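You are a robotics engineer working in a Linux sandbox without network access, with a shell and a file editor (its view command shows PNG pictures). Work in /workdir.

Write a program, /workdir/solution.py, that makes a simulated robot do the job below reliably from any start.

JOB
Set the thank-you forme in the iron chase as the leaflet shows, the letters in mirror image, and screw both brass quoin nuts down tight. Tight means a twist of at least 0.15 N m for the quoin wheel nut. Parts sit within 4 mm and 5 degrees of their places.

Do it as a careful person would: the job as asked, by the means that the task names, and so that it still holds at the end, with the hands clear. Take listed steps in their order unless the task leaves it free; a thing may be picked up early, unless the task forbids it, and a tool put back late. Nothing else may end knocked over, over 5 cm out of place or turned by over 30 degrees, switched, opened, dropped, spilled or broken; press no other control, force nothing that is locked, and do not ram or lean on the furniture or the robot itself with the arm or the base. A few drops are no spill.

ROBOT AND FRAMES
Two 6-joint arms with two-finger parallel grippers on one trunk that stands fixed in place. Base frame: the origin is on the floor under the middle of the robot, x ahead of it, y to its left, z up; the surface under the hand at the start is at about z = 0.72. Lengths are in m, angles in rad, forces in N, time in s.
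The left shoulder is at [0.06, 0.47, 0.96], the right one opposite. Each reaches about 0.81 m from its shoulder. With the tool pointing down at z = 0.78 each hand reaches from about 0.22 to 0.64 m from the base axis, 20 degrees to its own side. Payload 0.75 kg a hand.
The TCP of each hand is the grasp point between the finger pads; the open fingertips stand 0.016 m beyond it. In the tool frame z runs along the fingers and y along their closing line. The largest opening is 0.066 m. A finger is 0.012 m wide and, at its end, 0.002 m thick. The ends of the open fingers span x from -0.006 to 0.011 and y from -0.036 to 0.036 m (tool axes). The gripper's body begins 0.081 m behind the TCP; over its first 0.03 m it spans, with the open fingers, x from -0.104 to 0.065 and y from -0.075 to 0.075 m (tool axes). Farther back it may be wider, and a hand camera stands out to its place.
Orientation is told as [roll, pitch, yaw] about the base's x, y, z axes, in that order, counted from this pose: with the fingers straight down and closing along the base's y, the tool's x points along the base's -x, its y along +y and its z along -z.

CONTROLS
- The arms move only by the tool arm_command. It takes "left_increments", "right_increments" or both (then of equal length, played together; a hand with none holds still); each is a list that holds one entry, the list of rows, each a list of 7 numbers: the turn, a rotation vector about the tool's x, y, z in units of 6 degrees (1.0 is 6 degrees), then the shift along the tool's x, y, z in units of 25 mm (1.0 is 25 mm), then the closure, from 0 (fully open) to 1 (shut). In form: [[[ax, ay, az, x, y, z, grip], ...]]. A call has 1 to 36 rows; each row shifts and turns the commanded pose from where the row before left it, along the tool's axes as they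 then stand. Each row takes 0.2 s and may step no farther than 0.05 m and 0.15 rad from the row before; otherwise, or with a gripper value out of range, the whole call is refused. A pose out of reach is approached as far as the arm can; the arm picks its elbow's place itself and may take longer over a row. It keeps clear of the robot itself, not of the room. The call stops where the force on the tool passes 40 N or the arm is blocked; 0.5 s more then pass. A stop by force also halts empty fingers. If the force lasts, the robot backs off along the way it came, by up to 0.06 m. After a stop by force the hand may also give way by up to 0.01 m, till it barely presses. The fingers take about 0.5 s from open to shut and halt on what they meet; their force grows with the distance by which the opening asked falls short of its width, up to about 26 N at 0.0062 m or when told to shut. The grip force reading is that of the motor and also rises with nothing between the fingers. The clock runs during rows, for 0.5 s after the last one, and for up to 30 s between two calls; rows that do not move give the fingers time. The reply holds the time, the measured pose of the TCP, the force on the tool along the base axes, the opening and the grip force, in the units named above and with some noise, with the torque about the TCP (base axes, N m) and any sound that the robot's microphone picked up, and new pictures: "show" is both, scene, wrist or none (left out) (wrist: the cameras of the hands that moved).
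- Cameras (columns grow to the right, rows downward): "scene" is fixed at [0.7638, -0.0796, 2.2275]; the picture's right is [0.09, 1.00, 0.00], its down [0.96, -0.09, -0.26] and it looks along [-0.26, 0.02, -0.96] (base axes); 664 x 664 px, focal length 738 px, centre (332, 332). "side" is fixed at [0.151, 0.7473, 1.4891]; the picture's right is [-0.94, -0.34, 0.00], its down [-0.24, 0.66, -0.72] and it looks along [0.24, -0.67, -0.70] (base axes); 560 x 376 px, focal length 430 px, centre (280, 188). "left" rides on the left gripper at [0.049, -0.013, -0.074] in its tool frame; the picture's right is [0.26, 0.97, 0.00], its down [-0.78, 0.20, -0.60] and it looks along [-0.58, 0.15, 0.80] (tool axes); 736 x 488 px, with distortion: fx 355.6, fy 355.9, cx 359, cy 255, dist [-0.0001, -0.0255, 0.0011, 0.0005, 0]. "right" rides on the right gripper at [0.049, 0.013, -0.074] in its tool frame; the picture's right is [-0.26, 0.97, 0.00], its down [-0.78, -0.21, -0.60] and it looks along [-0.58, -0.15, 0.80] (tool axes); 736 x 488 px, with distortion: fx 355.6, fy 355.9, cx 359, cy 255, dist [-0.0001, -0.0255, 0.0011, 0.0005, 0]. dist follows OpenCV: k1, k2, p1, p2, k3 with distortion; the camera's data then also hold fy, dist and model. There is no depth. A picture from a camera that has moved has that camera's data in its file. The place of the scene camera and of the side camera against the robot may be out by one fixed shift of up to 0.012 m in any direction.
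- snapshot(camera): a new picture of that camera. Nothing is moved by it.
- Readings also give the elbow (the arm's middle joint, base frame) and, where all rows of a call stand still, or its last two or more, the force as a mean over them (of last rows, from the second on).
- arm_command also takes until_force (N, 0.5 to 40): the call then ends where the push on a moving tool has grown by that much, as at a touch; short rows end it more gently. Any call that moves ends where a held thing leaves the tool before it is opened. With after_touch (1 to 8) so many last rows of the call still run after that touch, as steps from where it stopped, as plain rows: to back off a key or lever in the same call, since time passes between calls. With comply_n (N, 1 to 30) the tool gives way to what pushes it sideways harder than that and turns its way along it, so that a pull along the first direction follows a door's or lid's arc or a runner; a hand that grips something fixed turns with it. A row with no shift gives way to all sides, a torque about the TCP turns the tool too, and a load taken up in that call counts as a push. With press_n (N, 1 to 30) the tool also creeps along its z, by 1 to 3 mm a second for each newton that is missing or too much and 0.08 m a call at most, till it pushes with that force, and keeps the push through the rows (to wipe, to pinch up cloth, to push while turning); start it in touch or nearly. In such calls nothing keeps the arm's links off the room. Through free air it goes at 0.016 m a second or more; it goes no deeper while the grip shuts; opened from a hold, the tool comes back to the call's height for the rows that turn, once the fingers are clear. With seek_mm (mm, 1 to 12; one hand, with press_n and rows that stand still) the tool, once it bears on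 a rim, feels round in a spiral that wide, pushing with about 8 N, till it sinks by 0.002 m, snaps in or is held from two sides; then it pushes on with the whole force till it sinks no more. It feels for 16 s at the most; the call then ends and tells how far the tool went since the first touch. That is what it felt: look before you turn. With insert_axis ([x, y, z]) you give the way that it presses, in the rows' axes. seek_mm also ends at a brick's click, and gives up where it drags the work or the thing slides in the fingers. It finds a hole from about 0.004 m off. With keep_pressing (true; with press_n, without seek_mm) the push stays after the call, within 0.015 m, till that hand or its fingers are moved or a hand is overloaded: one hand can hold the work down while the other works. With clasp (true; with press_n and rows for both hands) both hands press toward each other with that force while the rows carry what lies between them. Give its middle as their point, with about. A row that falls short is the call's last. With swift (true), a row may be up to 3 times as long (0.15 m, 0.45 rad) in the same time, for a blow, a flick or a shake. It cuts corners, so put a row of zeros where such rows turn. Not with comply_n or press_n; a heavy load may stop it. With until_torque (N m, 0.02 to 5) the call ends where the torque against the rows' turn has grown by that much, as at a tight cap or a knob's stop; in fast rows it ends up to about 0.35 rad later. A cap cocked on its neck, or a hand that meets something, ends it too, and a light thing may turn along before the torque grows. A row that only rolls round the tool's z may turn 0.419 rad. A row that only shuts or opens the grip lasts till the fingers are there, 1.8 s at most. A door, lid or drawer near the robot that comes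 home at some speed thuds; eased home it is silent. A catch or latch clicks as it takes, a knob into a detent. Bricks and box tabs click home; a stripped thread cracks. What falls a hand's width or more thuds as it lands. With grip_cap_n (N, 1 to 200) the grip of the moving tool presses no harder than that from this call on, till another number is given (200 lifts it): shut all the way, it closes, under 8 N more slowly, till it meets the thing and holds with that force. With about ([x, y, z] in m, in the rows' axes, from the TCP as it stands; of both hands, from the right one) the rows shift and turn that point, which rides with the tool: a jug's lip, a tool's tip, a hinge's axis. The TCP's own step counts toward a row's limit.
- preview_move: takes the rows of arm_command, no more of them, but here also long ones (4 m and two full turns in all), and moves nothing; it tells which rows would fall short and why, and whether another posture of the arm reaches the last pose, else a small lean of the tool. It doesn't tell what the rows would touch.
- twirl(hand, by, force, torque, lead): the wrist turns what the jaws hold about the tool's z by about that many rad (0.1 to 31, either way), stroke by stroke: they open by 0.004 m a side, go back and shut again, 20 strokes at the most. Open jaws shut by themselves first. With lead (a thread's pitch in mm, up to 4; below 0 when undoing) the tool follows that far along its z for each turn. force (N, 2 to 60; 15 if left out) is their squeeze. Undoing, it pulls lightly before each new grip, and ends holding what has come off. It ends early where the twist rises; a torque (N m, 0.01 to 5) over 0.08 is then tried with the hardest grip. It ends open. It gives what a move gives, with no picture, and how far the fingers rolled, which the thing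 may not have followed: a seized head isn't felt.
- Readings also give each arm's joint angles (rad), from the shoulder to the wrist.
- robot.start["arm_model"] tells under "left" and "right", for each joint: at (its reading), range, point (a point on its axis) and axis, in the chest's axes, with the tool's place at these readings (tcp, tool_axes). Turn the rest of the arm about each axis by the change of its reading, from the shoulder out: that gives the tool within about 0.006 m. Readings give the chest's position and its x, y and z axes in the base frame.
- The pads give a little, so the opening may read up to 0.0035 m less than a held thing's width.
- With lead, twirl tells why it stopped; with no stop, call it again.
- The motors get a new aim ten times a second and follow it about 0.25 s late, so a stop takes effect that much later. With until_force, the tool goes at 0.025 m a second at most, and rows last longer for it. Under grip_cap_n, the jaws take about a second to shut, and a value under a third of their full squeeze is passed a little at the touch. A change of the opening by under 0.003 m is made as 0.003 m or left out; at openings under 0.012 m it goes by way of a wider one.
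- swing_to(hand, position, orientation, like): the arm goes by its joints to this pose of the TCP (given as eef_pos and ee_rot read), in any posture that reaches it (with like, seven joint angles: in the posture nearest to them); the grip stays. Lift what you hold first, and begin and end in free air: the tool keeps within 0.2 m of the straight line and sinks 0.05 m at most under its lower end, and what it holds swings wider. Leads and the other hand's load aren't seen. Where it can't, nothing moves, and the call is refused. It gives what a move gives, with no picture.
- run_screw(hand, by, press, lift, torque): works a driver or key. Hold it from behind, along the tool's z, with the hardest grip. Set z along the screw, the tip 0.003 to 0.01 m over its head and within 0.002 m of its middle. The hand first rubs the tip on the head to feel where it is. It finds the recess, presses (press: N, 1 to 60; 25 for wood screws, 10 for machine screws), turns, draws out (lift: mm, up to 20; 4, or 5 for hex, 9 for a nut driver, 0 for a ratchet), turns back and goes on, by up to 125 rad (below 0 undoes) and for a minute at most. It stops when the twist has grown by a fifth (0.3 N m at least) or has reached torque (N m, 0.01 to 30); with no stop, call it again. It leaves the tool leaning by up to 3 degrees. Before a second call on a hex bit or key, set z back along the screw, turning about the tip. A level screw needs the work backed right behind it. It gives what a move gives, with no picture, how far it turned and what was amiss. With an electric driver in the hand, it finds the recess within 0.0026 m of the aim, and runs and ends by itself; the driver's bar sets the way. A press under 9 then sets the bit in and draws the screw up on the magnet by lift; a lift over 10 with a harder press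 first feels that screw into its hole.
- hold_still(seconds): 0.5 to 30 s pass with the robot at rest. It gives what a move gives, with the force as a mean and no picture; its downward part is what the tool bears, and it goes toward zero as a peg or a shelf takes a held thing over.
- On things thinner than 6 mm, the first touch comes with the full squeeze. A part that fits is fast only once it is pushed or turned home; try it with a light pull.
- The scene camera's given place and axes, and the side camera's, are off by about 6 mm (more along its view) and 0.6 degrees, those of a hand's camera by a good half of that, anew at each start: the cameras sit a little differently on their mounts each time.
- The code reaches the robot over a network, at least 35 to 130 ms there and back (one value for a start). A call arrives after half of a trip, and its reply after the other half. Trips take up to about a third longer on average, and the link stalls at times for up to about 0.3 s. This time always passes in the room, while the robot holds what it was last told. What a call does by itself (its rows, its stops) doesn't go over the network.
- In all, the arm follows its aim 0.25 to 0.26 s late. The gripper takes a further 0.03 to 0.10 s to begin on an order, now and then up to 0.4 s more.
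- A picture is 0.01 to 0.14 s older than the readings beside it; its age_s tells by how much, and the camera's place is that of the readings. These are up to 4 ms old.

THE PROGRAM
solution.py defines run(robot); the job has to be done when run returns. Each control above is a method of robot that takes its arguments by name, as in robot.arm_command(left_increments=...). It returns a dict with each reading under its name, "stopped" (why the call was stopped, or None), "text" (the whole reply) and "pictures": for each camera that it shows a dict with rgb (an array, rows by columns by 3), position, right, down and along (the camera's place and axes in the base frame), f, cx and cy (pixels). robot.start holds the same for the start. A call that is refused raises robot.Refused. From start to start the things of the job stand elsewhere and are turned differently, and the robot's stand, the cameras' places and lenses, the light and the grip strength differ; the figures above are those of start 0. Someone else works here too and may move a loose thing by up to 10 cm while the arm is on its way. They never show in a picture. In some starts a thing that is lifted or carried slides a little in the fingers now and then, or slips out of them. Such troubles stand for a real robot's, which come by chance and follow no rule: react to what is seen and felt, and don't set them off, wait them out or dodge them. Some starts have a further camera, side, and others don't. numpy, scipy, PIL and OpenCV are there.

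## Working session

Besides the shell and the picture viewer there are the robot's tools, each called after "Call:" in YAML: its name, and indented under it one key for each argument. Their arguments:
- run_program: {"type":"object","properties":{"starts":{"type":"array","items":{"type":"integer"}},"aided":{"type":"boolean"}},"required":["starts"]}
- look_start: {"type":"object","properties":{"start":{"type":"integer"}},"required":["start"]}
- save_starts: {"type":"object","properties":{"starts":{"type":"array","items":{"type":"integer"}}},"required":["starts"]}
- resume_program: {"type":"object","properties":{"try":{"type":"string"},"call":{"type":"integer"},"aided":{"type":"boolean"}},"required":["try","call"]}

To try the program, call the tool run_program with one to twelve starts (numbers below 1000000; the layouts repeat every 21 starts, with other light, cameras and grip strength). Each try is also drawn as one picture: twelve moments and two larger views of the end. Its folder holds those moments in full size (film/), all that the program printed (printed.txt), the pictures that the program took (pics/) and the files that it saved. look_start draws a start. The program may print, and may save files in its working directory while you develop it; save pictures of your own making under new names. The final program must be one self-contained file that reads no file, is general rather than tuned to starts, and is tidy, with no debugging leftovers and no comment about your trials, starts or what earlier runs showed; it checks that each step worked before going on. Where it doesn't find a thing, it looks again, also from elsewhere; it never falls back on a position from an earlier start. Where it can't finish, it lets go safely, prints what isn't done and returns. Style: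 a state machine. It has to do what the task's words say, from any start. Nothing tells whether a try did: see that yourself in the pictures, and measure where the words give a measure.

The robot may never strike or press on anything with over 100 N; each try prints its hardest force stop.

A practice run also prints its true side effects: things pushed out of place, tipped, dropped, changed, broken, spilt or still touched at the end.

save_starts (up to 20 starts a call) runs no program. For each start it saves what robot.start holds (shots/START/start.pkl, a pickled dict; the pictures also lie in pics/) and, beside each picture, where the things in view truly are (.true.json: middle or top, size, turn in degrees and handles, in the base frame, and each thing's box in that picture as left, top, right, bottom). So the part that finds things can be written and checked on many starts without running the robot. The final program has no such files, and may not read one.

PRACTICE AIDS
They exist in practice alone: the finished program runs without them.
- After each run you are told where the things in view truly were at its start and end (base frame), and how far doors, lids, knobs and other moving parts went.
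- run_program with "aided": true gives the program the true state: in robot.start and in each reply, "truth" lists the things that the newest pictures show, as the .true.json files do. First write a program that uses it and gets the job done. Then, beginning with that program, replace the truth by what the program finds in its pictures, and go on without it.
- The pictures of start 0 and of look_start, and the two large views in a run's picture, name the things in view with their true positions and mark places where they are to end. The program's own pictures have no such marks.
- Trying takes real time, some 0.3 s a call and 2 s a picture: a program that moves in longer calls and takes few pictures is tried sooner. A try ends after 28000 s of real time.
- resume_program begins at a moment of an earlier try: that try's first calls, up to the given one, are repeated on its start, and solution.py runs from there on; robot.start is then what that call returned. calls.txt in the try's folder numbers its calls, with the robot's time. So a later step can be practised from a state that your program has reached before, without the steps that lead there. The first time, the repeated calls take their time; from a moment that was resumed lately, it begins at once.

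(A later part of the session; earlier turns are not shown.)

```bash
cd /workdir; cat src/90_job.py
```

```text
# ------------------------------------------------------------------ the job

PARKS = {"left": hand_pose(340, 517, 930, 0.17), "right": hand_pose(340, -517, 930, -0.17)}
# Views of the chase: the spot in it (for the left arm), the camera's distance, the hand's facing and the slant.
CHASE_VIEWS = [((0, 0), 330, 0.0, 0.2), ((0, 0), 270, 1.1, 0.3), ((-40, 40), 190, 2.0, 0.3), ((40, 40), 170, 0.6, 0.1),
               ((-40, -40), 170, -0.5, 0.2), ((0, 0), 270, -1.2, 0.3), ((-40, 40), 200, -2.1, 0.3)]
MOST_SETBACKS = 16
MOST_PUSHES = 10
MOST_TURNS = 40
TIGHT = 0.17
# Where a nut is tried on its stud: along the camera's line of sight, which is the least sure, and across it.
NUT_TRIES = [(0, 0), (-1.3, 0), (1.3, 0), (0, -1.2), (0, 1.2), (-2.6, 0), (2.6, 0)]


class Job:
    """The state machine. A state is a method that does one step, checks it and returns the next state."""

    def __init__(self, robot):
        self.robot, self.room = robot, Room()
        self.arms = [Arm(robot, side) for side in SHOULDERS]
        self.to_do = forme()
        self.calibration = self.coverage = None
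        self.thing = self.plan = None
        self.expected = []
        self.reviewed = False
        self.refusals = self.pushes = 0

    @property
    def slot(self):
        return self.to_do[0]

    @property
    def goal(self):
        return self.room.chase @ self.slot.pose

    def run(self):
        state = self.prepare
        while state:
            state = self.step(state)
        if self.to_do:
            print("Not done:", ", ".join(slot.kind.name for slot in self.to_do))

    def step(self, state):
        try:
            return state()
        except (Setback, self.robot.Refused) as setback:
            print(f"{state.__name__}: {setback}")
            if not self.to_do or self.slot.setbacks > MOST_SETBACKS + 4:
                return None
            self.slot.setbacks += 1
            return self.recover

    # Moves and looks that several states share.

    def nearest_arm(self, point):
        return min(self.arms, key=lambda arm: length(point - SHOULDERS[arm.side]))

    def park(self, arm):
        if not arm.parked:
            arm.drift = np.eye(4)
            arm.follow(self.room.route(arm, PARKS[arm.side]))
            arm.parked = True

    def travel(self, arm, pose, opening=None):
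        """Takes an arm to a pose, with the other one out of its way."""
        for other in self.arms:
            if other is not arm:
                self.park(other)
        self.arm, arm.parked, arm.drift = arm, False, np.eye(4)
        if opening is not None:
            arm.asked_opening = opening
        arm.follow(self.room.route(arm, pose))
        arm.anchor()

    def view_from_above(self, arm, sights, distance, facing=None, slant=0.0):
        pose = self.room.viewpoint(arm, sights, distance, facing, slant)
        if pose is None:
            return None
        self.travel(arm, pose, FULL_OPENING)
        return arm.look()

    def lift(self, height=HOVER):
        self.arm.glide(raised(self.arm.pose, height))

    def align(self, view):
        """Corrects the arm's pose, and the view's, by where the chase shows."""
        found = fit_pose([view], chase_shape, self.room.chase, [1, 1, 0.6, 0.003, 0.003, 0.003], (6, 5, 4),
                         self.room.boxes() + self.room.studs())
        if found.matched > 25 and found.share > 0.5 and length(found.values[:3]) < 2.5:
            correction = self.room.chase @ inverse(found.pose)
            self.arm.drift, view.pose = correction @ self.arm.drift, correction @ view.pose

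    def locate(self, view, reach):
        """Updates the present thing's pose from a view, and says whether it shows well enough."""
        found = max((find_near(view, Thing(self.thing.kind, pose), reach, self.room.obstacles(self.thing))
                     for pose in [self.thing.pose] + self.expected), key=lambda fitted: fitted.matched * fitted.share)
        sure = found.share > 0.55 and found.matched > 20 and found.doubt[:2].max() < 1.2
        if sure:
            self.thing.pose, self.expected = found.pose, []
        return sure

    def locate_in_chase(self):
        self.arm.grip(FULL_OPENING)
        view = self.arm.look()
        for facing in (0.0, 1.2, -1.2, None):
            if view:
                self.align(view)
                if self.locate(view, 12):
                    return
            if facing is not None:
                view = self.view_from_above(self.arm, self.thing.box.surface(50), 200, facing)
        self.lose()

    def lose(self):
        """Gives up what was known of the present thing, so that it is searched for."""
        self.room.forget(self.thing)
        self.coverage = Coverage(origin(self.thing.pose), [self.room.leaflet])
        self.arm.load, self.expected = None, []
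        raise Setback(f"the {self.thing.kind.name} is not where it was")

    def check_hold(self):
        self.thing.pose = self.arm.pose @ self.arm.in_hand
        if not -4.5 < self.arm.opening - self.plan.width < 2:
            self.lose()

    def look_at_load(self):
        """Finds how the thing sits in the fingers; gives the view with the thing blanked out."""
        arm = self.arm
        view = arm.look()
        self.check_hold()
        found = find_in_hand(view, arm)
        if found.share > 0.5 and found.matched > 15:
            arm.in_hand = inverse(arm.pose) @ found.pose
        view.hide(Box(arm.pose @ arm.in_hand, arm.load.kind.size).surface(50), 6)
        return view

    def hand_for(self, pose):
        return pose @ inverse(self.arm.in_hand)

    def let_go(self):
        arm = self.arm
        self.thing.pose = arm.pose @ arm.in_hand
        arm.grip(self.plan.width + RELEASE)
        arm.load = None
        self.lift()

    # The states.

    def prepare(self):
        """Parks the arms, finds the cameras on the hands, and the chase and the leaflet on the table."""
        for arm in self.arms:
            arm.anchor()
            seen = arm.find_mount(self.robot.start["pictures"][arm.side])
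            self.park(arm)
            if not seen:
                arm.find_mount(arm.picture())
        scene = View(self.robot.snapshot(camera="scene")["pictures"]["scene"])
        (chase, chase_score), (leaflet, leaflet_score) = find_chase(scene), find_leaflet(scene)
        if chase_score < 0.3:
            raise Setback("the chase is not in sight")
        self.room.chase, self.calibration = chase, Calibration(chase)
        if leaflet_score > 0.5:
            self.room.leaflet = leaflet_box(leaflet)
        return self.calibrate

    def calibrate(self):
        """Measures the chase and each arm's joint offsets."""
        room, calibration = self.room, self.calibration
        for arm in self.arms:
            if arm.errors.any():
                continue
            mirror = np.sign(SHOULDERS[arm.side][1])
            views = [self.view_from_above(arm, moved(room.chase, FRAME_BAND.points / 2 + (x, mirror * y, 0)),
                                          distance + 15 * self.slot.setbacks, mirror * facing, slant)
                     for (x, y), distance, facing, slant in CHASE_VIEWS]
            if not calibration.add([view for view in views if view]):
                raise Setback("the views of the chase do not agree")
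            chase = calibration.chase_at(calibration.values)
            room.leaflet.pose = shift(*origin(chase - room.chase)) @ room.leaflet.pose
            room.chase = chase
        self.calibration, self.coverage = None, Coverage(origin(room.chase), [room.bed(), room.leaflet])
        return self.survey

    def scan(self):
        coverage = self.coverage
        spots = coverage.next_spots(self.arm.side)
        view = self.view_from_above(self.nearest_arm(spots.mean(0)), spots, coverage.DISTANCES[coverage.round],
                                    coverage.FACINGS[coverage.round])
        if view:
            coverage.tick_off(self.room.spot(view)[0])

    def survey(self):
        """Looks over the whole table once."""
        self.scan()
        return self.choose if self.coverage.roughly_done() else self.survey

    def choose(self):
        """Takes up the next slot: with the part that is in it already, or with one from the table."""
        if not self.to_do or self.slot.setbacks > MOST_SETBACKS:
            return self.finish
        slot, self.pushes = self.slot, 0
        if slot in self.room.placed:
            self.thing = self.room.placed[slot]
            return {QUOIN: self.check_quoin, NUT: self.screw}.get(slot.kind, self.nudge)
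        if not self.reviewed and (slot.kind is QUOIN or slot.setbacks > 1):
            return self.review
        if slot.kind is NUT and slot.offered:
            return self.check_stud
        candidates = sorted((thing for thing in self.room.loose if thing.kind is slot.kind), key=lambda thing: -thing.score)
        if not candidates:
            return self.search
        self.thing = candidates[slot.setbacks // 2 % len(candidates)]
        return self.inspect

    def search(self):
        """Looks at another patch of the table for a part that is missing."""
        if not self.coverage.unseen.any() and not self.coverage.next_round():
            return self.finish
        self.scan()
        return self.choose

    def inspect(self):
        """Makes sure from near by what the part is, how it lies and what lies round it."""
        thing = self.thing
        for facing in (None, 1.0):
            view = self.view_from_above(self.nearest_arm(origin(thing.pose)), thing.box.surface(50),
                                        200 + thing.kind.size[0] / 4, facing)
            found = [other for other in self.room.spot(view)[1] if other.kind is thing.kind] if view else []
            if found:
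                self.thing = min(found, key=lambda other: length(origin(other.pose - thing.pose)))
                return self.grasp
        self.lose()

    def grasp(self):
        thing = self.thing
        plan = self.plan = plan_transfer(self.room, self.arms, self.slot, thing)
        arm, thing.pose = plan.arm, plan.pose
        self.travel(arm, raised(thing.pose @ plan.skew @ plan.grip, HOVER), FULL_OPENING)
        found = find_near(arm.look(), thing, 7, self.room.obstacles(thing))
        if min(found.share, found.least_share) < max(0.45 - 0.03 * self.slot.setbacks, 0.3):
            raise Setback("the part does not show under the hand")
        hand = found.pose @ plan.skew @ plan.grip
        above = raised(hand, max(thing.kind.size[2] + 5 - tip_of(plan.grip)[2], 0))
        arm.asked_opening = plan.opening
        arm.glide(above)
        arm.settle(above, 2.5)
        if not arm.descend(hand):
            raise Setback("the fingers do not get down beside the part")
        arm.settle(hand, 2, 2)
        arm.grip(0)
        arm.load, arm.in_hand = thing, centred(inverse(arm.pose) @ found.pose @ plan.skew, plan.grip)
        self.check_hold()
        found = find_in_hand(arm.look(), arm, standing=True)
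        if found.share < 0.45 - 0.05 * self.slot.setbacks:
            self.lose()
        arm.in_hand = inverse(arm.pose) @ found.pose
        self.room.forget(thing)
        self.lift()
        self.look_at_load()
        self.refusals = 0
        return self.carry

    def carry(self):
        """Takes the load to its slot; or to a free spot, if it needs another grip or the slot keeps refusing it."""
        lay_aside = self.refusals >= (4 if self.slot.kind is QUOIN else 2) or self.slot.setbacks > MOST_SETBACKS
        self.plan = plan_delivery(self.room, self.slot, self.plan, lay_aside)
        self.travel(self.arm, raised(self.hand_for(self.plan.target), HOVER - 6))
        self.check_hold()
        if self.plan.staged:
            self.reviewed &= not lay_aside
            return self.stage
        self.refusals += 1
        return {QUOIN: self.seat_quoin, NUT: self.start_nut}.get(self.slot.kind, self.set_down)

    def stage(self):
        """Lays the part on the table, to be taken again with another grip or by the other arm."""
        self.look_at_load()
        if not self.arm.descend(self.hand_for(raised(self.plan.target, -0.5)), 6):
            self.room.taken.append(Box(self.plan.target, self.thing.kind.size))
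            raise Setback("something lies on the spot")
        self.let_go()
        self.thing.pose, self.thing.score = self.plan.target, 1.0
        self.room.loose.append(self.thing)
        return self.choose

    def line_up(self, height):
        """Brings the load this far over its set-down, by a fresh look at it and at the chase."""
        self.align(self.look_at_load())
        hand = raised(self.hand_for(self.plan.target), height)
        self.arm.glide(hand)
        self.arm.settle(hand, 1.5)

    def leave_in_chase(self, pose):
        self.let_go()
        self.thing.pose = pose
        self.room.placed[self.slot] = self.thing
        return self.choose

    def set_down(self):
        """Lays the part on the chase's bed, near its slot."""
        self.line_up(25)
        if not self.arm.descend(raised(self.hand_for(self.plan.target), -0.5), 6):
            raise Setback("the part does not get down to the bed")
        self.check_hold()
        self.reviewed = False
        return self.leave_in_chase(level(*origin(self.thing.pose)[:2], BED, heading(self.thing.pose)))

    def nudge(self):
        """Pushes the part towards the far left corner, a stroke at a time, until it sits in its slot."""
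        thing, room = self.thing, self.room
        self.locate_in_chase()
        gaps = gaps_to(room.chase, thing, self.goal)
        for axis in np.argsort(-gaps):
            if gaps[axis] > self.slot.play + 0.15 * max(0, self.pushes - 4) and self.pushes < MOST_PUSHES:
                push = plan_push(room, self.arms, thing, self.goal, axis, min(4 + self.pushes, 9))
                if push:
                    self.push(push)
                    return self.nudge
        if gaps.max() > 3.5 and self.pushes == MOST_PUSHES:
            raise Setback("the part does not go into its slot")
        for slot, other in room.placed.items():
            if other is not thing and other.overlaps(thing):
                other.pose = room.chase @ slot.pose
        return self.next_slot

    def push(self, push):
        arm = push.arm
        self.pushes += 1
        self.travel(arm, raised(push.start, 24), push.opening)
        arm.settle(raised(push.start, 24), 2.5)
        if arm.descend(push.start):
            arm.glide(push.end, 2.5, free=False)
            self.expected = [push.outcome]
            back = origin(push.start - push.end)
            arm.glide(shift(*back * min(1, 11 / length(back))) @ push.end, free=False)
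        self.lift()

    def review(self):
        """Looks the forme over; every part that is not at home in its slot is taken up again."""
        room, astray = self.room, []
        sights = moved(room.chase, FRAME_BAND.points * 0.8)
        view = self.view_from_above(self.nearest_arm(origin(room.chase)), sights, 240)
        if view:
            self.align(view)
            for slot, self.thing in room.placed.items():
                if slot.kind not in (QUOIN, NUT):
                    self.expected = [room.chase @ slot.pose]
                    if not self.locate(view, 4) or gaps_to(room.chase, self.thing, room.chase @ slot.pose).max() > slot.play:
                        astray.append(slot)
        self.to_do, self.expected, self.reviewed = astray + self.to_do, [], True
        return self.choose

    def seat_quoin(self):
        """Lowers the quoin over its stud."""
        self.line_up(22)
        if not self.arm.peck(raised(self.hand_for(self.plan.target), 8), 14):
            raise Setback("the quoin does not go over its stud")
        return self.sink_quoin

    def sink_quoin(self):
        """Lowers the quoin in beside the forme as far as the fingers can follow, and lets it drop home."""
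        arm = self.arm
        for yaw in (0, 0, 0.007, -0.007, 0.014, -0.014):
            hand = self.hand_for(self.plan.target @ turn(2, yaw))
            arm.glide(raised(hand, 9), 5, free=False)
            arm.descend(raised(hand, -1))
            self.align(self.look_at_load())
            if moved(arm.pose @ arm.in_hand, QUOIN_ENDS)[:, 2].max() < BED + WALL - 1.5:
                return self.leave_in_chase(self.goal)
        raise Setback("the quoin does not go in beside the forme")

    def check_quoin(self):
        self.locate_in_chase()
        return self.next_slot

    def start_nut(self):
        """Stands the nut on its stud and turns it on, so far that a light pull does not lift it."""
        arm, self.slot.offered = self.arm, True
        for attempt, offset in enumerate(NUT_TRIES):
            if attempt % 3 == 0:
                self.look_at_load()
            sight = (self.plan.target - self.hand_for(self.plan.target) @ arm.mount)[:2, 3]
            nut = shift(*np.array([sight, [-sight[1], sight[0]]]).T @ offset / length(sight), 0) @ self.plan.target
            arm.glide(self.hand_for(raised(nut, 10)))
            arm.settle(self.hand_for(raised(nut, 10)), 1.5, 2)
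            arm.glide(self.hand_for(nut), 4, free=False)
            arm.follow(self.hand_for(nut @ turn(2, -np.linspace(0, NUT_START, 10))), free=False)
            if arm.held_down():
                return self.leave_in_chase(raised(self.goal, 8))
            self.lift(5)
        raise Setback("the nut does not take the thread")

    def check_stud(self):
        """Sees whether a nut that was lost near the stud is on it after all."""
        sights = Box(self.goal, NUT.size).surface(50)
        view = self.view_from_above(self.nearest_arm(origin(self.goal)), sights, 170)
        self.slot.offered = False
        found = view and find_on_stud(view, self.goal)
        if found and found.share > 0.6 and found.matched > 15:
            self.room.placed[self.slot] = Thing(NUT, found.pose)
        return self.choose

    def nut_height(self):
        """How high the nut stands on its stud, or None if it takes a look from elsewhere to tell."""
        found = find_on_stud(self.arm.look(), self.goal)
        if found.share < 0.6 or found.matched < 15:
            return None
        self.thing.pose = found.pose
        return origin(found.pose - self.goal)[2]

    def screw(self):
        """Gives the nut one more turn, until it is down on the quoin and has held against the twist in two grips."""
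        slot, nut, seat = self.slot, self.thing, self.goal
        arm, hands = plan_stroke(self.room, self.arms, nut, seat)
        above = raised(hands, origin(nut.pose - seat)[2] + 9)
        for index in (0, len(hands) // 2, -1):
            self.travel(arm, above[index], NUT_OPENING)
            height = self.nut_height()
            if height is not None:
                break
        else:
            self.lose()
        tight = slot.firm_readings >= 5 and height < 3
        if tight or slot.turns == MOST_TURNS:
            if not tight:
                print("Not done: a nut does not feel tight")
            self.lift()
            return self.next_slot
        slot.turns += 1
        if index:
            self.travel(arm, above[0])
        hands = raised(hands, max(0, height - 1))
        arm.descend(hands[0])
        arm.settle(hands[0], 2.5)
        if arm.miss(hands[0]) < 4:
            arm.grip(0)
            if abs(arm.opening - NUT.size[1]) < 3.5:
                firm = arm.wring(hands, len(hands) if height > 2.2 else 3, TIGHT)
                slot.firm_readings += firm * (height < 3)
            arm.grip(NUT_OPENING)
            arm.anchor()
        return self.screw

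    def next_slot(self):
        self.to_do.pop(0)
        return self.choose

    def recover(self):
        """Gets the hand clear after a setback and goes on from what it holds."""
        arm = self.arm
        if not arm.load:
            arm.grip(min(arm.opening + RELEASE, FULL_OPENING))
        self.lift(max(0, TABLE + 55 - tip_of(arm.pose)[2]))
        arm.anchor()
        if self.coverage is None:
            if self.slot.setbacks > MOST_SETBACKS:
                return self.finish
            return self.calibrate if self.calibration else self.prepare
        if arm.load:
            self.check_hold()
            return self.carry
        return self.choose

    def finish(self):
        for arm in self.arms:
            self.park(arm)


def run(robot):
    Job(robot).run()
```

```bash
cd /workdir/dev; cat build.py hook.py opt_full.py resume.py replay.py t21.py ed.py lg.py; ls /workdir /workdir/dev; cat e51.py | head -150
```

```text
import glob,sys
def core(): return '\n\n'.join(open(f).read().strip('\n')+'\n' for f in sorted(glob.glob('/workdir/src/*.py')))
if __name__=='__main__':
    s=core()
    open('/workdir/dev/core.py','w').write(s)
    if len(sys.argv)>1:
        for f in sys.argv[1:]:
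            if f!='final': s+='\n\n'+open('/workdir/dev/'+f).read()
        open('/workdir/solution.py','w').write(s)
import pickle, time, traceback, io, zlib, base64
np.set_printoptions(precision=1, suppress=True, linewidth=200)


class Recorder:
    """Development aid: keeps every reply so that a try can be replayed."""
    def __init__(self, robot):
        self.robot, self.start, self.Refused = robot, robot.start, robot.Refused
        self.file = open('calls.pkl', 'wb'); self.n = 0; self.truth = {}; self.last = robot.start
        self.keep('start', {}, robot.start)
    def keep(self, name, args, reply):
        r = dict(reply) if isinstance(reply, dict) else reply
        if isinstance(r, dict) and 'time_s' in r: self.last = reply
        if isinstance(r, dict) and name != 'start':
            for l in r.get('text', '').split('\n'):
                if l and l != 'taken' and not l.startswith(('left_', 'right_', 'left joints', 'right joints', 'time', 'chest', 'truth', 'stops so far')): log('   >> #%d' % self.n, l[:200])
        if isinstance(r, dict) and r.get('pictures'):
            r['pictures'] = {k: dict(p, rgb=cv2.imencode('.png', p['rgb'])[1]) for k, p in r['pictures'].items()}
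        pickle.dump((name, args, r), self.file); self.file.flush()
    def __getattr__(self, name):
        def call(**args):
            self.n += 1
            try: reply = getattr(self.robot, name)(**args)
            except self.Refused as e:
                self.keep(name, args, str(e)); raise
            self.keep(name, args, reply)
            return reply
        return call


def freeze(job, extra=None):
    class P(pickle.Pickler):
        def persistent_id(s, o):
            if o is job.robot: return 'robot'
            if isinstance(o, Kind): return o.name
            if isinstance(o, np.ndarray) and o.ndim == 3 and o.shape[0] > 300 and o.shape[2] == 3: return 'none'
            if isinstance(o, Calibration): return 'none'
            if isinstance(o, type) and globals().get(o.__name__) is o: return 'class ' + o.__name__
    f = io.BytesIO(); P(f).dump(({k: v for k, v in vars(job).items() if not callable(v)}, extra)); return zlib.compress(f.getvalue())


def thaw(blob, robot):
    class U(pickle.Unpickler):
        def persistent_load(s, k):
            if k.startswith('class '): return globals()[k[6:]]
            return robot if k == 'robot' else None if k == 'none' else [x for x in KINDS if x.name == k][0]
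    d, extra = U(io.BytesIO(zlib.decompress(blob))).load(); job = Job(robot); vars(job).update(d); return job, extra


LOG = None
def log(*a):
    if LOG: print(*a, file=LOG, flush=True)
def xyw(P): return '%.1f %.1f %.1f %.1fd' % (*origin(P), np.degrees(heading(P)))
def tilt_of(P): return round(float(np.degrees(np.arccos(min(1, abs(P[2, 2]))))))


def instrument(job):
    rb = job.robot; G = globals(); states = open('states.pkl', 'wb')
    def truth_of(thing):
        best = None
        for t in rb.last.get('truth') or []:
            c = np.array(t['centre']) * 1000; d = c - origin(thing @ shift(0, 0, 7))
            if best is None or length(d[:2]) < length(best[0][:2]): best = d, t
        return '' if best is None or length(best[0][:2]) > 15 else ' true-fit %s z%.1f %.1fd' % (best[0][:2], best[1]['foot_top_z'][0] * 1000 - origin(thing)[2], wrap(best[1]['yaw'] - np.degrees(heading(thing)), 90))
    def wrapf(name, after):
        f = G[name]
        def g(*a, **k):
            r = f(*a, **k); after(r, *a, **k); return r
        G[name] = g
    wrapf('find_near', lambda r, v, t, *a: log('   #%d near' % rb.n, t.kind.name, 'sh %.2f n %d' % (r.share, r.matched), 'moved', untwist(inverse(t.pose) @ r.pose) * [1, 1, 1, 57, 57, 57], 'doubt', r.doubt[:3], truth_of(r.pose)))
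    wrapf('find_in_hand', lambda r, v, a, **k: log('   #%d in hand sh %.2f n %d' % (rb.n, r.share, r.matched), r.values * [1, 1, 1, 57, 57, 57], 'open %.1f' % a.opening, truth_of(r.pose)))
    wrapf('plan_transfer', lambda p, *a: log('   plan', p.arm.side, 'tilt', tilt_of(p.grip), 'tip', tip_of(p.grip), 'w', p.width, 'skew %d %.0f' % (tilt_of(p.skew), np.degrees(heading(p.skew))) * (not np.allclose(p.skew, np.eye(4))), 'staged' if p.staged else 'gap %s' % origin(job.goal - p.target)[:2], xyw(p.target)))
    wrapf('plan_push', lambda p, room, arms, t, goal, axis, *a: log('   push axis', axis, 'gaps', gaps_to(room.chase, t, goal), *(['NONE'] if p is None else [p.arm.side, 'tilt', tilt_of(p.start), 'open', p.opening, 'stroke %.1f' % length(origin(p.end - p.start))])))
    def wrapm(cls, name, after, before=lambda *a, **k: None):
        f = getattr(cls, name)
        def g(*a, **k):
            b = before(*a, **k); r = f(*a, **k); after(b, r, *a, **k); return r
        setattr(cls, name, g)
    wrapm(Arm, 'settle', lambda b, r, a, T, *x: log('     settle %.1f -> %.1f in %d' % (b[0], a.miss(T), rb.n - b[1])), lambda a, T, *x: (a.miss(T), rb.n))
    F = lambda a: np.array(a.reply[a.side + '_contact_force'])
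    wrapm(Arm, 'follow', lambda b, r, a, T, *x, **k: k.get('free', True) or log('     #%d contact miss' % rb.n, tip_of(a.pose) - tip_of(T[-1]), 'F', F(a), 'tq %.2f' % a.torque, 'op %.1f' % a.opening, 'q3 %.2f' % a.joints[2]))
    wrapf('find_on_stud', lambda r, v, seat: log('   #%d on stud' % rb.n, origin(inverse(seat) @ r.pose), 'sh %.2f n %d' % (r.share, r.matched)))
    wrapf('plan_stroke', lambda r, *a: job.slot.turns or log('   stroke', r[0].side, len(r[1]), 'tilt', tilt_of(r[1][0])))
    wrapf('plan_delivery', lambda p, room, slot, old, aside: np.allclose(p.target, old.target) or log('   delivery', 'staged' if p.staged else 'gap %s' % origin(job.goal - p.target)[:2], xyw(p.target)))
    wrapm(Arm, 'wring', lambda b, r, a, *x: log('     wring', r, 'tq %.2f' % a.torque, 'J6 turned %.2f' % (a.joints[5] - b)), lambda a, *x: a.joints[5])
    wrapm(Arm, 'held_down', lambda b, r, a: log('     held', r))
    wrapm(Job, 'align', lambda b, r, j, v: log('     align', tip_of(j.arm.pose) - b), lambda j, v: tip_of(j.arm.pose))
    wrapm(Room, 'spot', lambda b, r, *a: log('   #%d spot' % rb.n, ' '.join('%s:%.2f' % (t.kind.name[:3], t.score) for t in r[1])))
    step = job.step
    def logged(state):
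        log('#%d t%.0f cpu%.0f %s %s' % (rb.n, rb.last['time_s'], time.process_time(), state.__name__, job.slot.kind.name if job.to_do else ''))
        pickle.dump((rb.n, state.__name__, freeze(job)), states); states.flush()
        return step(state)
    job.step = logged


def run(robot):
    global LOG
    LOG = open('log.txt', 'w'); robot = Recorder(robot); G = globals(); real = print
    G['print'] = lambda *a, **k: (real(*a, **k), k or real('!! #%d' % robot.n, *a, file=LOG, flush=True))
    if 'RESUME' in G:
        job, first = thaw(base64.b64decode(RESUME[1]), robot)[0], RESUME[0]
        if 'before' in G: before(job)
    else:
        job, first = Job(robot), 'prepare'
        if 'choose_slots' in G: job.to_do = choose_slots(job)
    instrument(job)
    try:
        state = getattr(job, first)
        while state and robot.n < G.get('MOST_CALLS', 2600): state = job.step(state)
        print('to do', len(job.to_do))
        pickle.dump((robot.n, 'end', freeze(job)), open('states.pkl', 'ab'))
        if 'after' in G: after(job)
    except Exception:
        traceback.print_exc(); log(traceback.format_exc())
MOST_SETBACKS = 8
MOST_CALLS = 2100
"""resume.py RUN STATECALL [STATE] extra.py...: builds a solution that goes on from a recorded state."""
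from replay import *
import build
T=Try(sys.argv[1]); rest=sys.argv[3:]; name=rest.pop(0) if rest and not rest[0].endswith('.py') else None
n=int(sys.argv[2]); x=[x for x in T.states if x[0]==n and name in (None,x[1])][0]
import base64
open('/workdir/solution.py','w').write(build.core()+'\n\n'+open('hook.py').read()+'\nRESUME = %r\n'%((x[1],base64.b64encode(x[2]).decode()),)+''.join('\n'+open(f).read() for f in rest)); print(x[1])
"""Helpers to look into a recorded try."""
from fake import *
import core,viz,io,zlib,sys
src=open('/workdir/dev/hook.py').read(); exec(src[:src.index('LOG = None')],core.__dict__)
np.set_printoptions(precision=1,suppress=True,linewidth=200)
class Try:
    def __init__(s,run):
        s.run=run; s.cs=calls(run); s.states=[]
        with open(f'/workdir/runs/{run}/states.pkl','rb') as f:
            while True:
                try: s.states.append(pickle.load(f))
                except EOFError: break
    def job(s,n,after=False):
        """The job as it entered the state in which call n was made (or the next state)."""
        k=max(i for i,x in enumerate(s.states) if x[0]<n)+after
        r=Holder(); r.start=unpack(s.cs[0][2]); r.Refused=Exception; return core.thaw(s.states[k][2],r)[0]
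    def view(s,n,job=None):
        job=job or s.job(n); rep=unpack(s.cs[n][2]); side=list(rep['pictures'])[0]; a=[x for x in job.arms if x.side==side][0]
        a.read(rep); a.drift=np.eye(4); job.arm=a; return job,a.view_of(rep['pictures'][side])
    def blob(s,n,name=None):
        import base64
        x=[x for x in s.states if x[0]==n and name in (None,x[1])][-1]; return x[1],base64.b64encode(x[2]).decode()
def edges_pic(v,shape,pose,blockers=(),reach=4,im=None,s=1):
    im=viz.pic(v,s) if im is None else im; o=visible_outline(v,shape,pose,blockers).placed(pose)
    if len(o.points):
        px,nr,ok=v.edges(o,reach); p=v.project(o.points); good=ok&(length(px-p)<1.4); viz.dots(im,p[good],(0,255,0),s,1); viz.dots(im,p[~good],(255,0,0),s,1)
    return im
def state(T,n,name=None):
    x=[x for x in T.states if x[0]==n and name in (None,x[1])][0]
    r=Holder(); r.start=unpack(T.cs[0][2]); r.Refused=Exception; return core.thaw(x[2],r)[0]
from fake import *
from common import load
import json,time,sys,glob
np.set_printoptions(precision=1,suppress=True,linewidth=200)
def setup(i):
    f=f'/workdir/tmp/setup{i}.pkl'
    if not os.path.exists(f):
        v=View(load(i)['pictures']['scene']); pickle.dump((find_chase(v)[0],find_leaflet(v)[0]),open(f,'wb'))
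    C,Lf=pickle.load(open(f,'rb'))
    r=Holder(); r.start=load(i); arms=[Arm(r,s) for s in SHOULDERS]; v=View(r.start['pictures']['scene']); room=Room(); room.chase=C; room.leaflet=leaflet_box(Lf)
    T=json.load(open(glob.glob(f'/workdir/shots/{i}/pics/*scene.true.json')[0])); T=T if isinstance(T,list) else [x for x in T.values() if isinstance(x,list)][0]
    room.loose=true_things(T); return room,arms
def tilt(P): return round(np.degrees(np.arccos(-P[2,2])))
def dry(i):
    room,arms=setup(i); t0=time.time(); out=[f'{i} {origin(room.chase)[:2]}']
    for slot in forme():
        c=[t for t in room.loose if t.kind is slot.kind]
        thing=c[0] if c else Thing(slot.kind,level(450,330 if slot.kind.size[0]<100 else -640,720,.3)); s=slot.kind.name[:3]+':'
        try:
          for k in range(4):
            p=plan_transfer(room,arms,slot,thing); s+=f'{p.arm.side[0]}{tilt(p.grip)}'+(f'o{abs(tip_of(p.grip)[0]):.0f}' if abs(tip_of(p.grip)[0])>9 else ''); thing.pose=p.target
            for a in arms: a.parked=a is not p.arm
            if not p.staged: break
            s+='>'
        except Setback: s+='FAIL'
        goal=room.chase@slot.pose; room.forget(thing); room.placed[slot]=thing
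        if slot.kind not in (QUOIN,NUT) and 'FAIL' not in s:
            d=origin(inverse(room.chase)@goal-inverse(room.chase)@thing.pose); s+=f'({d[0]:.0f},{d[1]:.0f})'
            for ax in np.argsort(-d[:2]):
                q=plan_push(room,arms,thing,goal,ax,3); s+='NONE' if q is None else f'{q.arm.side[0]}{tilt(q.start)}'; thing.pose=room.chase@shift(*(d*np.eye(3)[ax]))@inverse(room.chase)@thing.pose
        thing.pose=goal; out.append(s)
    return ' '.join(out)+f' {time.time()-t0:.0f}s'
if __name__=='__main__':
    from multiprocessing import Pool
    for s in Pool(2).imap(dry,map(int,sys.argv[1:])): print(s,flush=True)
def sub(f,a,b):
    f='/workdir/'+f if '/' in f else '/workdir/src/'+f
    s=open(f).read(); assert s.count(a)==1,(f,a[:60],s.count(a)); open(f,'w').write(s.replace(a,b))
def between(f,a,b,new):
    """Replaces from a up to (not including) b."""
    f='/workdir/'+f if '/' in f else '/workdir/src/'+f
    s=open(f).read(); assert s.count(a)==1,(f,a[:60],s.count(a)); i=s.index(a); j=s.index(b,i+1) if b else len(s); open(f,'w').write(s[:i]+new+s[j:])
"""lg.py RUN FROM TO [short]: the log between two call numbers, compact."""
import re,sys
def show(run,a,b,short=False):
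    n=0; out=[]
    for l in open(f'/workdir/runs/{run}/log.txt'):
        l=re.sub(r'\s+',' ',l.strip()); m=re.search(r'#(\d+)',l)
        if m: n=int(m.group(1))
        if not a<=n<=b or 'stops so far' in l or l.startswith('>>') and 'stopped' in l: continue
        if re.match(r'#\d+ t\d+',l):
            w=l.split()
            if w[3] in('choose','next_slot','carry','survey','search'): continue
            out.append('\n%s %s %s:'%(w[0],w[3],w[4][:5] if len(w)>4 else '')); continue
        if short and l.startswith(('align','settle')): continue
        if ' spot' in l[:12] and short: continue
        l=re.sub(r'^#\d+ ','',l).replace('contact miss ','').replace('[ ','[').replace(' ]',']'); l=re.sub(r' doubt \[.*?\]','',l)
        if short: l=re.sub(r' q3 [\d.]+| sh [\d.]+ n \d+| true-fit.*','',l)
        out.append(l[:150 if not l.startswith('!!') else 90]+' |')
    print(' '.join(out))
if __name__=='__main__': show(sys.argv[1],int(sys.argv[2]),int(sys.argv[3]),len(sys.argv)>4)
/workdir:
dev
pics
runs
shots
solution.py
src
start0
tmp

/workdir/dev:
arm0.py
base0.py
build.py
common.py
core.py
e50.py
e51.py
ed.py
exp1.py
fake.py
full.py
hook.py
kin.py
lg.py
mock.py
opt.py
opt_full.py
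opt_short.py
replay.py
resume.py
sfm.py
t1.py
t10.py
t11.py
t12.py
t13.py
t14.py
t15.py
t16.py
t17.py
t18.py
t19.py
t2.py
t20.py
t21.py
t22.py
t23.py
t24.py
t25.py
t26.py
t27.py
t28.py
t29.py
t3.py
t30.py
t31.py
t32.py
t33.py
t34.py
t35.py
t36.py
t37.py
t4.py
t40.py
t41.py
t42.py
t43.py
t44.py
t45.py
t46.py
t47.py
t48.py
t49.py
t5.py
t50.py
t51.py
t52.py
t53.py
t54.py
t55.py
t56.py
t57.py
t58.py
t59.py
t6.py
t60.py
t61.py
t62.py
t63.py
t64.py
t65.py
t66.py
t67.py
t68.py
t69.py
t7.py
t70.py
t71.py
t8.py
t9.py
viz.py
x1.py
x2.py
x3.py
x4.py
from ed import *
# geometry: several eyes at once
sub('10_geometry.py','''        """Where the lines from the eye to the points enter the box: 0 at the eye, 1 at the point."""
        start = self.local(eye[None])''','''        """Where the lines from each eye to the points enter the box: 0 at the eye, 1 at the point."""
        start = self.local(eye[..., None, :])''')
# arm
sub('40_arm.py','''        self.blank = None
''','''        self.blank = self.table_colour = None
''')
sub('40_arm.py','''    def joints_for(self, poses):''','''    def extent(self):
        """Points on the hand and on its load, in the tool's frame."""
        points = hand_points(max(self.opening, self.asked_opening))
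        return np.concatenate([points, Box(self.in_hand, self.load.kind.size).surface(12)]) if self.load else points

    def joints_for(self, poses):''')
sub('40_arm.py','''def eased(start''','''def hand_points(opening):
    return np.concatenate([finger_points(opening, (0, 15, 35, 48)), BODY_POINTS])


def eased(start''')
sub('40_arm.py','''            count = int(max(length(steps[:, :3]).max() / 45, length(steps[:, 3:]).max() / 0.14)) + 1
''','''            count = int(max(length(steps[:, :3]).max() / 45, length(steps[:, 3:]).max() / 0.14,
                            abs(aim[2] - last[2]) / 0.06 * (aim[2] < STRETCHED))) + 1
''')
sub('40_arm.py','''JOINT_MARGIN = 0.035
''','''JOINT_MARGIN = 0.035
STRETCHED = 1.1
''')
# spotter
between('60_parts.py','    def __init__(self, view, blockers, bed):','        left, top, wide, high','''    def __init__(self, view, blockers, bed, edge):
        self.view, self.blockers, self.bed = view, blockers, bed
        x, y = np.meshgrid(np.arange(126, 820, 4 * self.STEP), np.arange(-780, 740, 4 * self.STEP), indexing="ij")
        points = np.stack([x, y, np.full_like(x, TABLE + 14)], -1)
        clear = self.clear(points.reshape(-1, 3)).reshape(x.shape)
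        middle = clear & (y > edge) & (y < SURE_TABLE)
        if middle.sum() > 100:
            view.arm.table_colour = np.median(np.log(view.colours(points[middle]) + 10), 0)
''')
sub('60_parts.py','np.log(self.view.colours(points) + 10) - self.table,','np.log(self.view.colours(points) + 10) - self.view.arm.table_colour,')
sub('60_parts.py','''    def tone(self, kind, points):''','''    def table_edge(self, known):
        """How far to the right the bare table shows, going on from its known edge."""
        tints, lightness = self.shades(self.points + [0, 0, TABLE])
        bare = self.open & (np.abs(tints) < 0.1) & (np.abs(lightness) < 0.6)
        strips = self.points[0, :, 1]
        other = strips[(strips < known) & (bare.sum(0) < np.maximum(25, self.open.sum(0) / 4))]
        return min(known, other.max(initial=strips[0])) if strips[-1] > known else known

    def tone(self, kind, points):''')
sub('50_chase.py','''BED = 726.0
''','''SURE_TABLE = 470.0
BED = 726.0
''')
sub('40_arm.py','''        self.blank = self.table_colour = None
''','''        self.blank, self.table_colour = None, np.full(3, np.log(130))
''')
# tracking
between('62_tracking.py','    def fitted(spread','def centred','''    def fitted(spread, reaches, sunk=0.0, pivot=0.0):
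        return fit([view], lambda eye: arm.load.kind.shape(eye, whole=True),
                   lambda values: [tip @ turn(1, pivot) @ twist(values) @ held],
                   np.array(spread), reaches, np.array([0, 0, -sunk, 0, 0, 0]))

    def best(fits):
        return max(fits, key=lambda found: found.matched)

    if standing:
        near = fitted([1.5, 0.5, 0.3, 0.005, 0.005, 0.015], (8, 5, 4, 4))
    else:
        near = best(fitted([0.2, 0.3, 1.5, 0.005, 0.03, 0.008], (5, 4, 4), sunk) for sunk in (0, 2.5, 5))
    pivots = [0.0] if standing or near.share > 0.7 else span(0.75, 0.15)
    far = best(fitted([2, 0.7, 1.5, 0.015, 0.04, 0.02], (22, 15, 10, 7, 5, 4), pivot=pivot) for pivot in pivots)
    return far if far.matched > 1.15 * near.matched else near


''')
# room
between('70_room.py','STAND = ','\n\ndef clearance','''STAND_FRONT = 177.0
STAND = [Box(shift(STAND_FRONT - 200, 0, 766), (400, 1400, 72))] + [Box(shift(x, y, 830), (150, 150, 190))
                                                                  for x, y, _ in SHOULDERS.values()]
UNDER_STAND = Box(shift(STAND_FRONT - 200, 0, 700), (400, 1400, 138))
''')
sub('70_room.py','''        self.loose = []
        self.placed = {}
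        self.taken = []
''','''        self.edge = -SURE_TABLE
        self.loose = []
        self.placed = {}
        self.taken = []
        self.tried = []
''')
between('70_room.py','    def boxes(self','    def forget','''    def counter(self):
        """The counter beside the table's right edge, and the trays on it."""
        return [Box(shift(700, self.edge - gap - 200, TABLE), (1000, 400, high)) for gap, high in ((8, 72), (38, 108))]

    def on_bed(self, thing):
        return self.bed().distance(origin(thing.pose)[None])[0] < 1

    def boxes(self, *left_out):
        return [thing.box for thing in self.loose + list(self.placed.values()) if thing not in left_out]

    def blockers(self, *left_out):
        """What may hide a thing."""
        return STAND + [self.leaflet] + ([] if self.chase is None else self.walls() + self.studs()) + self.boxes(*left_out)

    def obstacles(self, *left_out):
        """What a part has to keep clear of."""
        return self.blockers(*left_out) + self.counter()

    def hazards(self, *left_out):
        """What a hand that comes from above has to keep clear of."""
        return self.obstacles(*left_out) + [self.bed(), UNDER_STAND]

    def distrust(self, hands):
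        """A cost for hand poses that are much like those that have failed."""
        return sum(6 * np.exp(-(length(tip_of(hands) - tip_of(tried)) / 30) ** 2
                              - 10 * (3 - (hands[..., :3, :3] * tried[:3, :3]).sum((-1, -2)))) for tried in self.tried)

''')
sub('70_room.py','''        spotter = Spotter(view, self.obstacles(*self.loose), self.bed())
''','''        spotter = Spotter(view, self.blockers(*self.loose), self.bed(), self.edge)
''')
sub('70_room.py','''        return spotter, found
''','''        self.edge = min([spotter.table_edge(self.edge)]
                        + [thing.box.surface(50)[:, 1].min() for thing in found if thing.score > 0.6])
        return spotter, found
''')
between('70_room.py','        """The lowest clear way','        heights =','''        """The lowest clear way to a pose: up, across and down. On its way a stretched arm may dip."""
        points, boxes = arm.extent(), self.obstacles(arm.load) + [TABLE_TOP]
        start, best = arm.pose, None
        haste = min(1, length(origin(end - start)[:2]) / 80)
''')
sub('70_room.py','''            spare = (clearance(moved(across, points), boxes, 12) - wanted).min()
''','''            dips = haste * np.interp(arm.joints_for(across)[:, 2], [0.7, 1.5], [20, 6])
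            spare = (clearance(moved(raised(across, -dips), points), boxes, 12) - wanted).min()
''')
sub('70_room.py','''        cost += 1 - arm.blank.sees(moved(inverse(poses), sights)).mean(1)
        points = np.concatenate([finger_points(FULL_OPENING, (0, 35)), BODY_POINTS])
        for pose in poses[np.argsort(cost)[:300]]:
            placed = moved(pose, points)
''','''        cost += 1 - arm.blank.sees(moved(inverse(poses), sights)).mean(1)
        cost += 3 * (STAND[0].crossed(origin(poses @ arm.mount), sights) < 1).mean(1)
        for pose in poses[np.argsort(cost)[:300]]:
            placed = moved(pose, hand_points(FULL_OPENING))
''')
# survey
between('85_survey.py','        x, y = grid(np.arange(205','        self.neighbours','''        x, y = grid(np.r_[150, np.arange(205, 800, 30)], span(690, 30))
        spots = np.c_[x, y, np.full_like(y, TABLE + 14)]
        reach = np.min([length((spots - shoulder)[:, :2]) for shoulder in SHOULDERS.values()], 0)
        self.spots = spots[(reach < 730) & (clearance(spots[:, None], left_out) > 30)
                           & ((x > STAND_FRONT) | (length(spots - near) < self.NEAR))]
''')
```

```bash
cd /workdir; grep -h "NONE" runs/018_start*/log.txt | sed 's/  */ /g' | head -20; cat dev/fake.py | head -60; cat dev/t41.py; ls runs | tail -20
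```

```text
 push axis 0 gaps [ 3.1 -0.3] NONE
 push axis 0 gaps [ 3.1 -0.2] NONE
 push axis 1 gaps [-0.2 2. ] NONE
from core import *
import core, pickle
def calls(run):
    out=[]
    with open(f'/workdir/runs/{run}/calls.pkl','rb') as f:
        while True:
            try: out.append(pickle.load(f))
            except (EOFError,pickle.UnpicklingError): return out
def unpack(r):
    if isinstance(r,dict) and r.get('pictures'):
        r=dict(r); r['pictures']={k:dict(p,rgb=cv2.imdecode(p['rgb'],1)) for k,p in r['pictures'].items()}
    return r
class Ideal:
    class Refused(Exception): pass
    def __init__(s,start):
        s.start=start; s.r=dict(start); s.T={k:Arm(s,k).reading for k in SHOULDERS}; s.t=0
    def snapshot(s,camera): return s.r
    def arm_command(s,**k):
        for side in SHOULDERS:
            for row in k.get(side+'_increments',[[]])[0]:
                assert length(np.array(row[:3]))*ROW_TURN<.15 and length(np.array(row[3:6]))*25<50
                s.T[side]=s.T[side]@twist(np.r_[np.array(row[3:6])*25,np.array(row[:3])*ROW_TURN]); s.r[side+'_grip_width']=.066*(1-row[6]); s.t+=.2
            s.r[side+'_eef_pos']=origin(s.T[side])/1000; s.r[side+'_ee_rot']=Rotation.from_matrix((s.T[side]@DOWN)[:3,:3]).as_euler('xyz')
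        s.r['stopped']=None; s.t+=.5
        return dict(s.r)
class Holder: pass
def dataset(run):
    cs=calls(run); tags=pickle.load(open(f'/workdir/runs/{run}/tags.pkl','rb')); r=Holder(); r.start=unpack(cs[0][2])
    A={s:Arm(r,s) for s in SHOULDERS}
    for s,a in A.items(): a.find_mount(r.start["pictures"][s])
    def views(test,side=None):
        out=[]
        for n,s,t in tags:
            if s!='scene' and test(t) and side in (None,s):
                d=unpack(cs[n][2]); A[s].read(d); v=A[s].view_of(d['pictures'][s]); v.tag=t; v.truth=d.get('truth'); v.n=n; out.append(v)
        return out
    scene=[View(unpack(cs[n][2])['pictures']['scene']) for n,s,t in tags if s=='scene'][0]
    return A,views,scene
def joint_log(run):
    cs=calls(run); r=Holder(); r.start=cs[0][2]; A={s:Arm(r,s) for s in SHOULDERS}; out=[]
    for n,(name,k,rep) in enumerate(cs):
        if name=='swing_to' and not isinstance(rep,str):
            A[k['hand']].aim=frame(Rotation.from_euler('xyz',k['orientation']).as_matrix()@DOWN[:3,:3],np.array(k['position'])*1000); A[k['hand']].read(rep)
        if name!='arm_command' or isinstance(rep,str): continue
        for s,a in A.items():
            if s+'_increments' not in k: continue
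            aims=[backward(s,a.aim)]
            for row in k[s+'_increments'][0]:
                a.aim=a.aim@twist(np.r_[np.array(row[3:6])*25,np.array(row[:3])*ROW_TURN]); aims.append(backward(s,a.aim))
            q0=a.joints; a.read(rep); out.append(dict(n=n,side=s,aims=np.array(aims),q0=q0,q=a.joints,t=rep['time_s'],force=a.force,raw=np.array(rep[s+'_joint angles'])[[0,1,3,4,5,6]]*([-1,1,1,-1,1,-1] if s=='left' else 1),show='show' in k))
            if rep['stopped']: a.aim=a.reading
    return out
import os
def calibrated(run):
    A,views,scene=dataset(run); f=f'/workdir/tmp/cal_{run}.pkl'
    if not os.path.exists(f):
        C=Calibration(find_chase(scene)[0])
        for s in A: ok=C.add(views(lambda t:t=='chase',s)); print(run,s,ok,round(C.found.share,2),np.round(C.values*1000)[2:])
        pickle.dump((C.chase_at(C.values),{s:A[s].errors for s in A}),open(f,'wb'))
    T,E=pickle.load(open(f,'rb'))
from replay import *
from core import *
import re
for run in sys.argv[1:]:
    T=Try(run); n=int(re.search(r'!! #(\d+) grasp: no way',open(f'/workdir/runs/{run}/log.txt').read()).group(1)); j=state(T,n,'grasp')
    print(run,n,[(t.kind.name[:5],origin(t.pose)[:2].round().tolist(),round(np.degrees(heading(t.pose))),round(t.score,2),'*'*(t is j.thing)) for t in j.room.loose])
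    g=grips_for(j.thing.kind)
    for a in j.arms:
        for p in twins(j.thing):
            s=a.strain(p@g.poses); c=g.clearance(p,APPROACH,j.room.obstacles(j.thing)); print(a.side,round(length((origin(j.thing.pose)-SHOULDERS[a.side])[:2])),np.isfinite(s).sum(),(c>0.5).sum(),(np.isfinite(s)&(c>.5)).sum())
    print('leaflet',origin(j.room.leaflet.pose),np.degrees(heading(j.room.leaflet.pose)))
017_start13
017_start19
017_start2
017_start4
017_start6
017_start8
017_start9
018_start0
018_start1
018_start12
018_start14
018_start15
018_start16
018_start17
018_start3
018_start4
018_start5
018_start7
018_start8
019_start3
```

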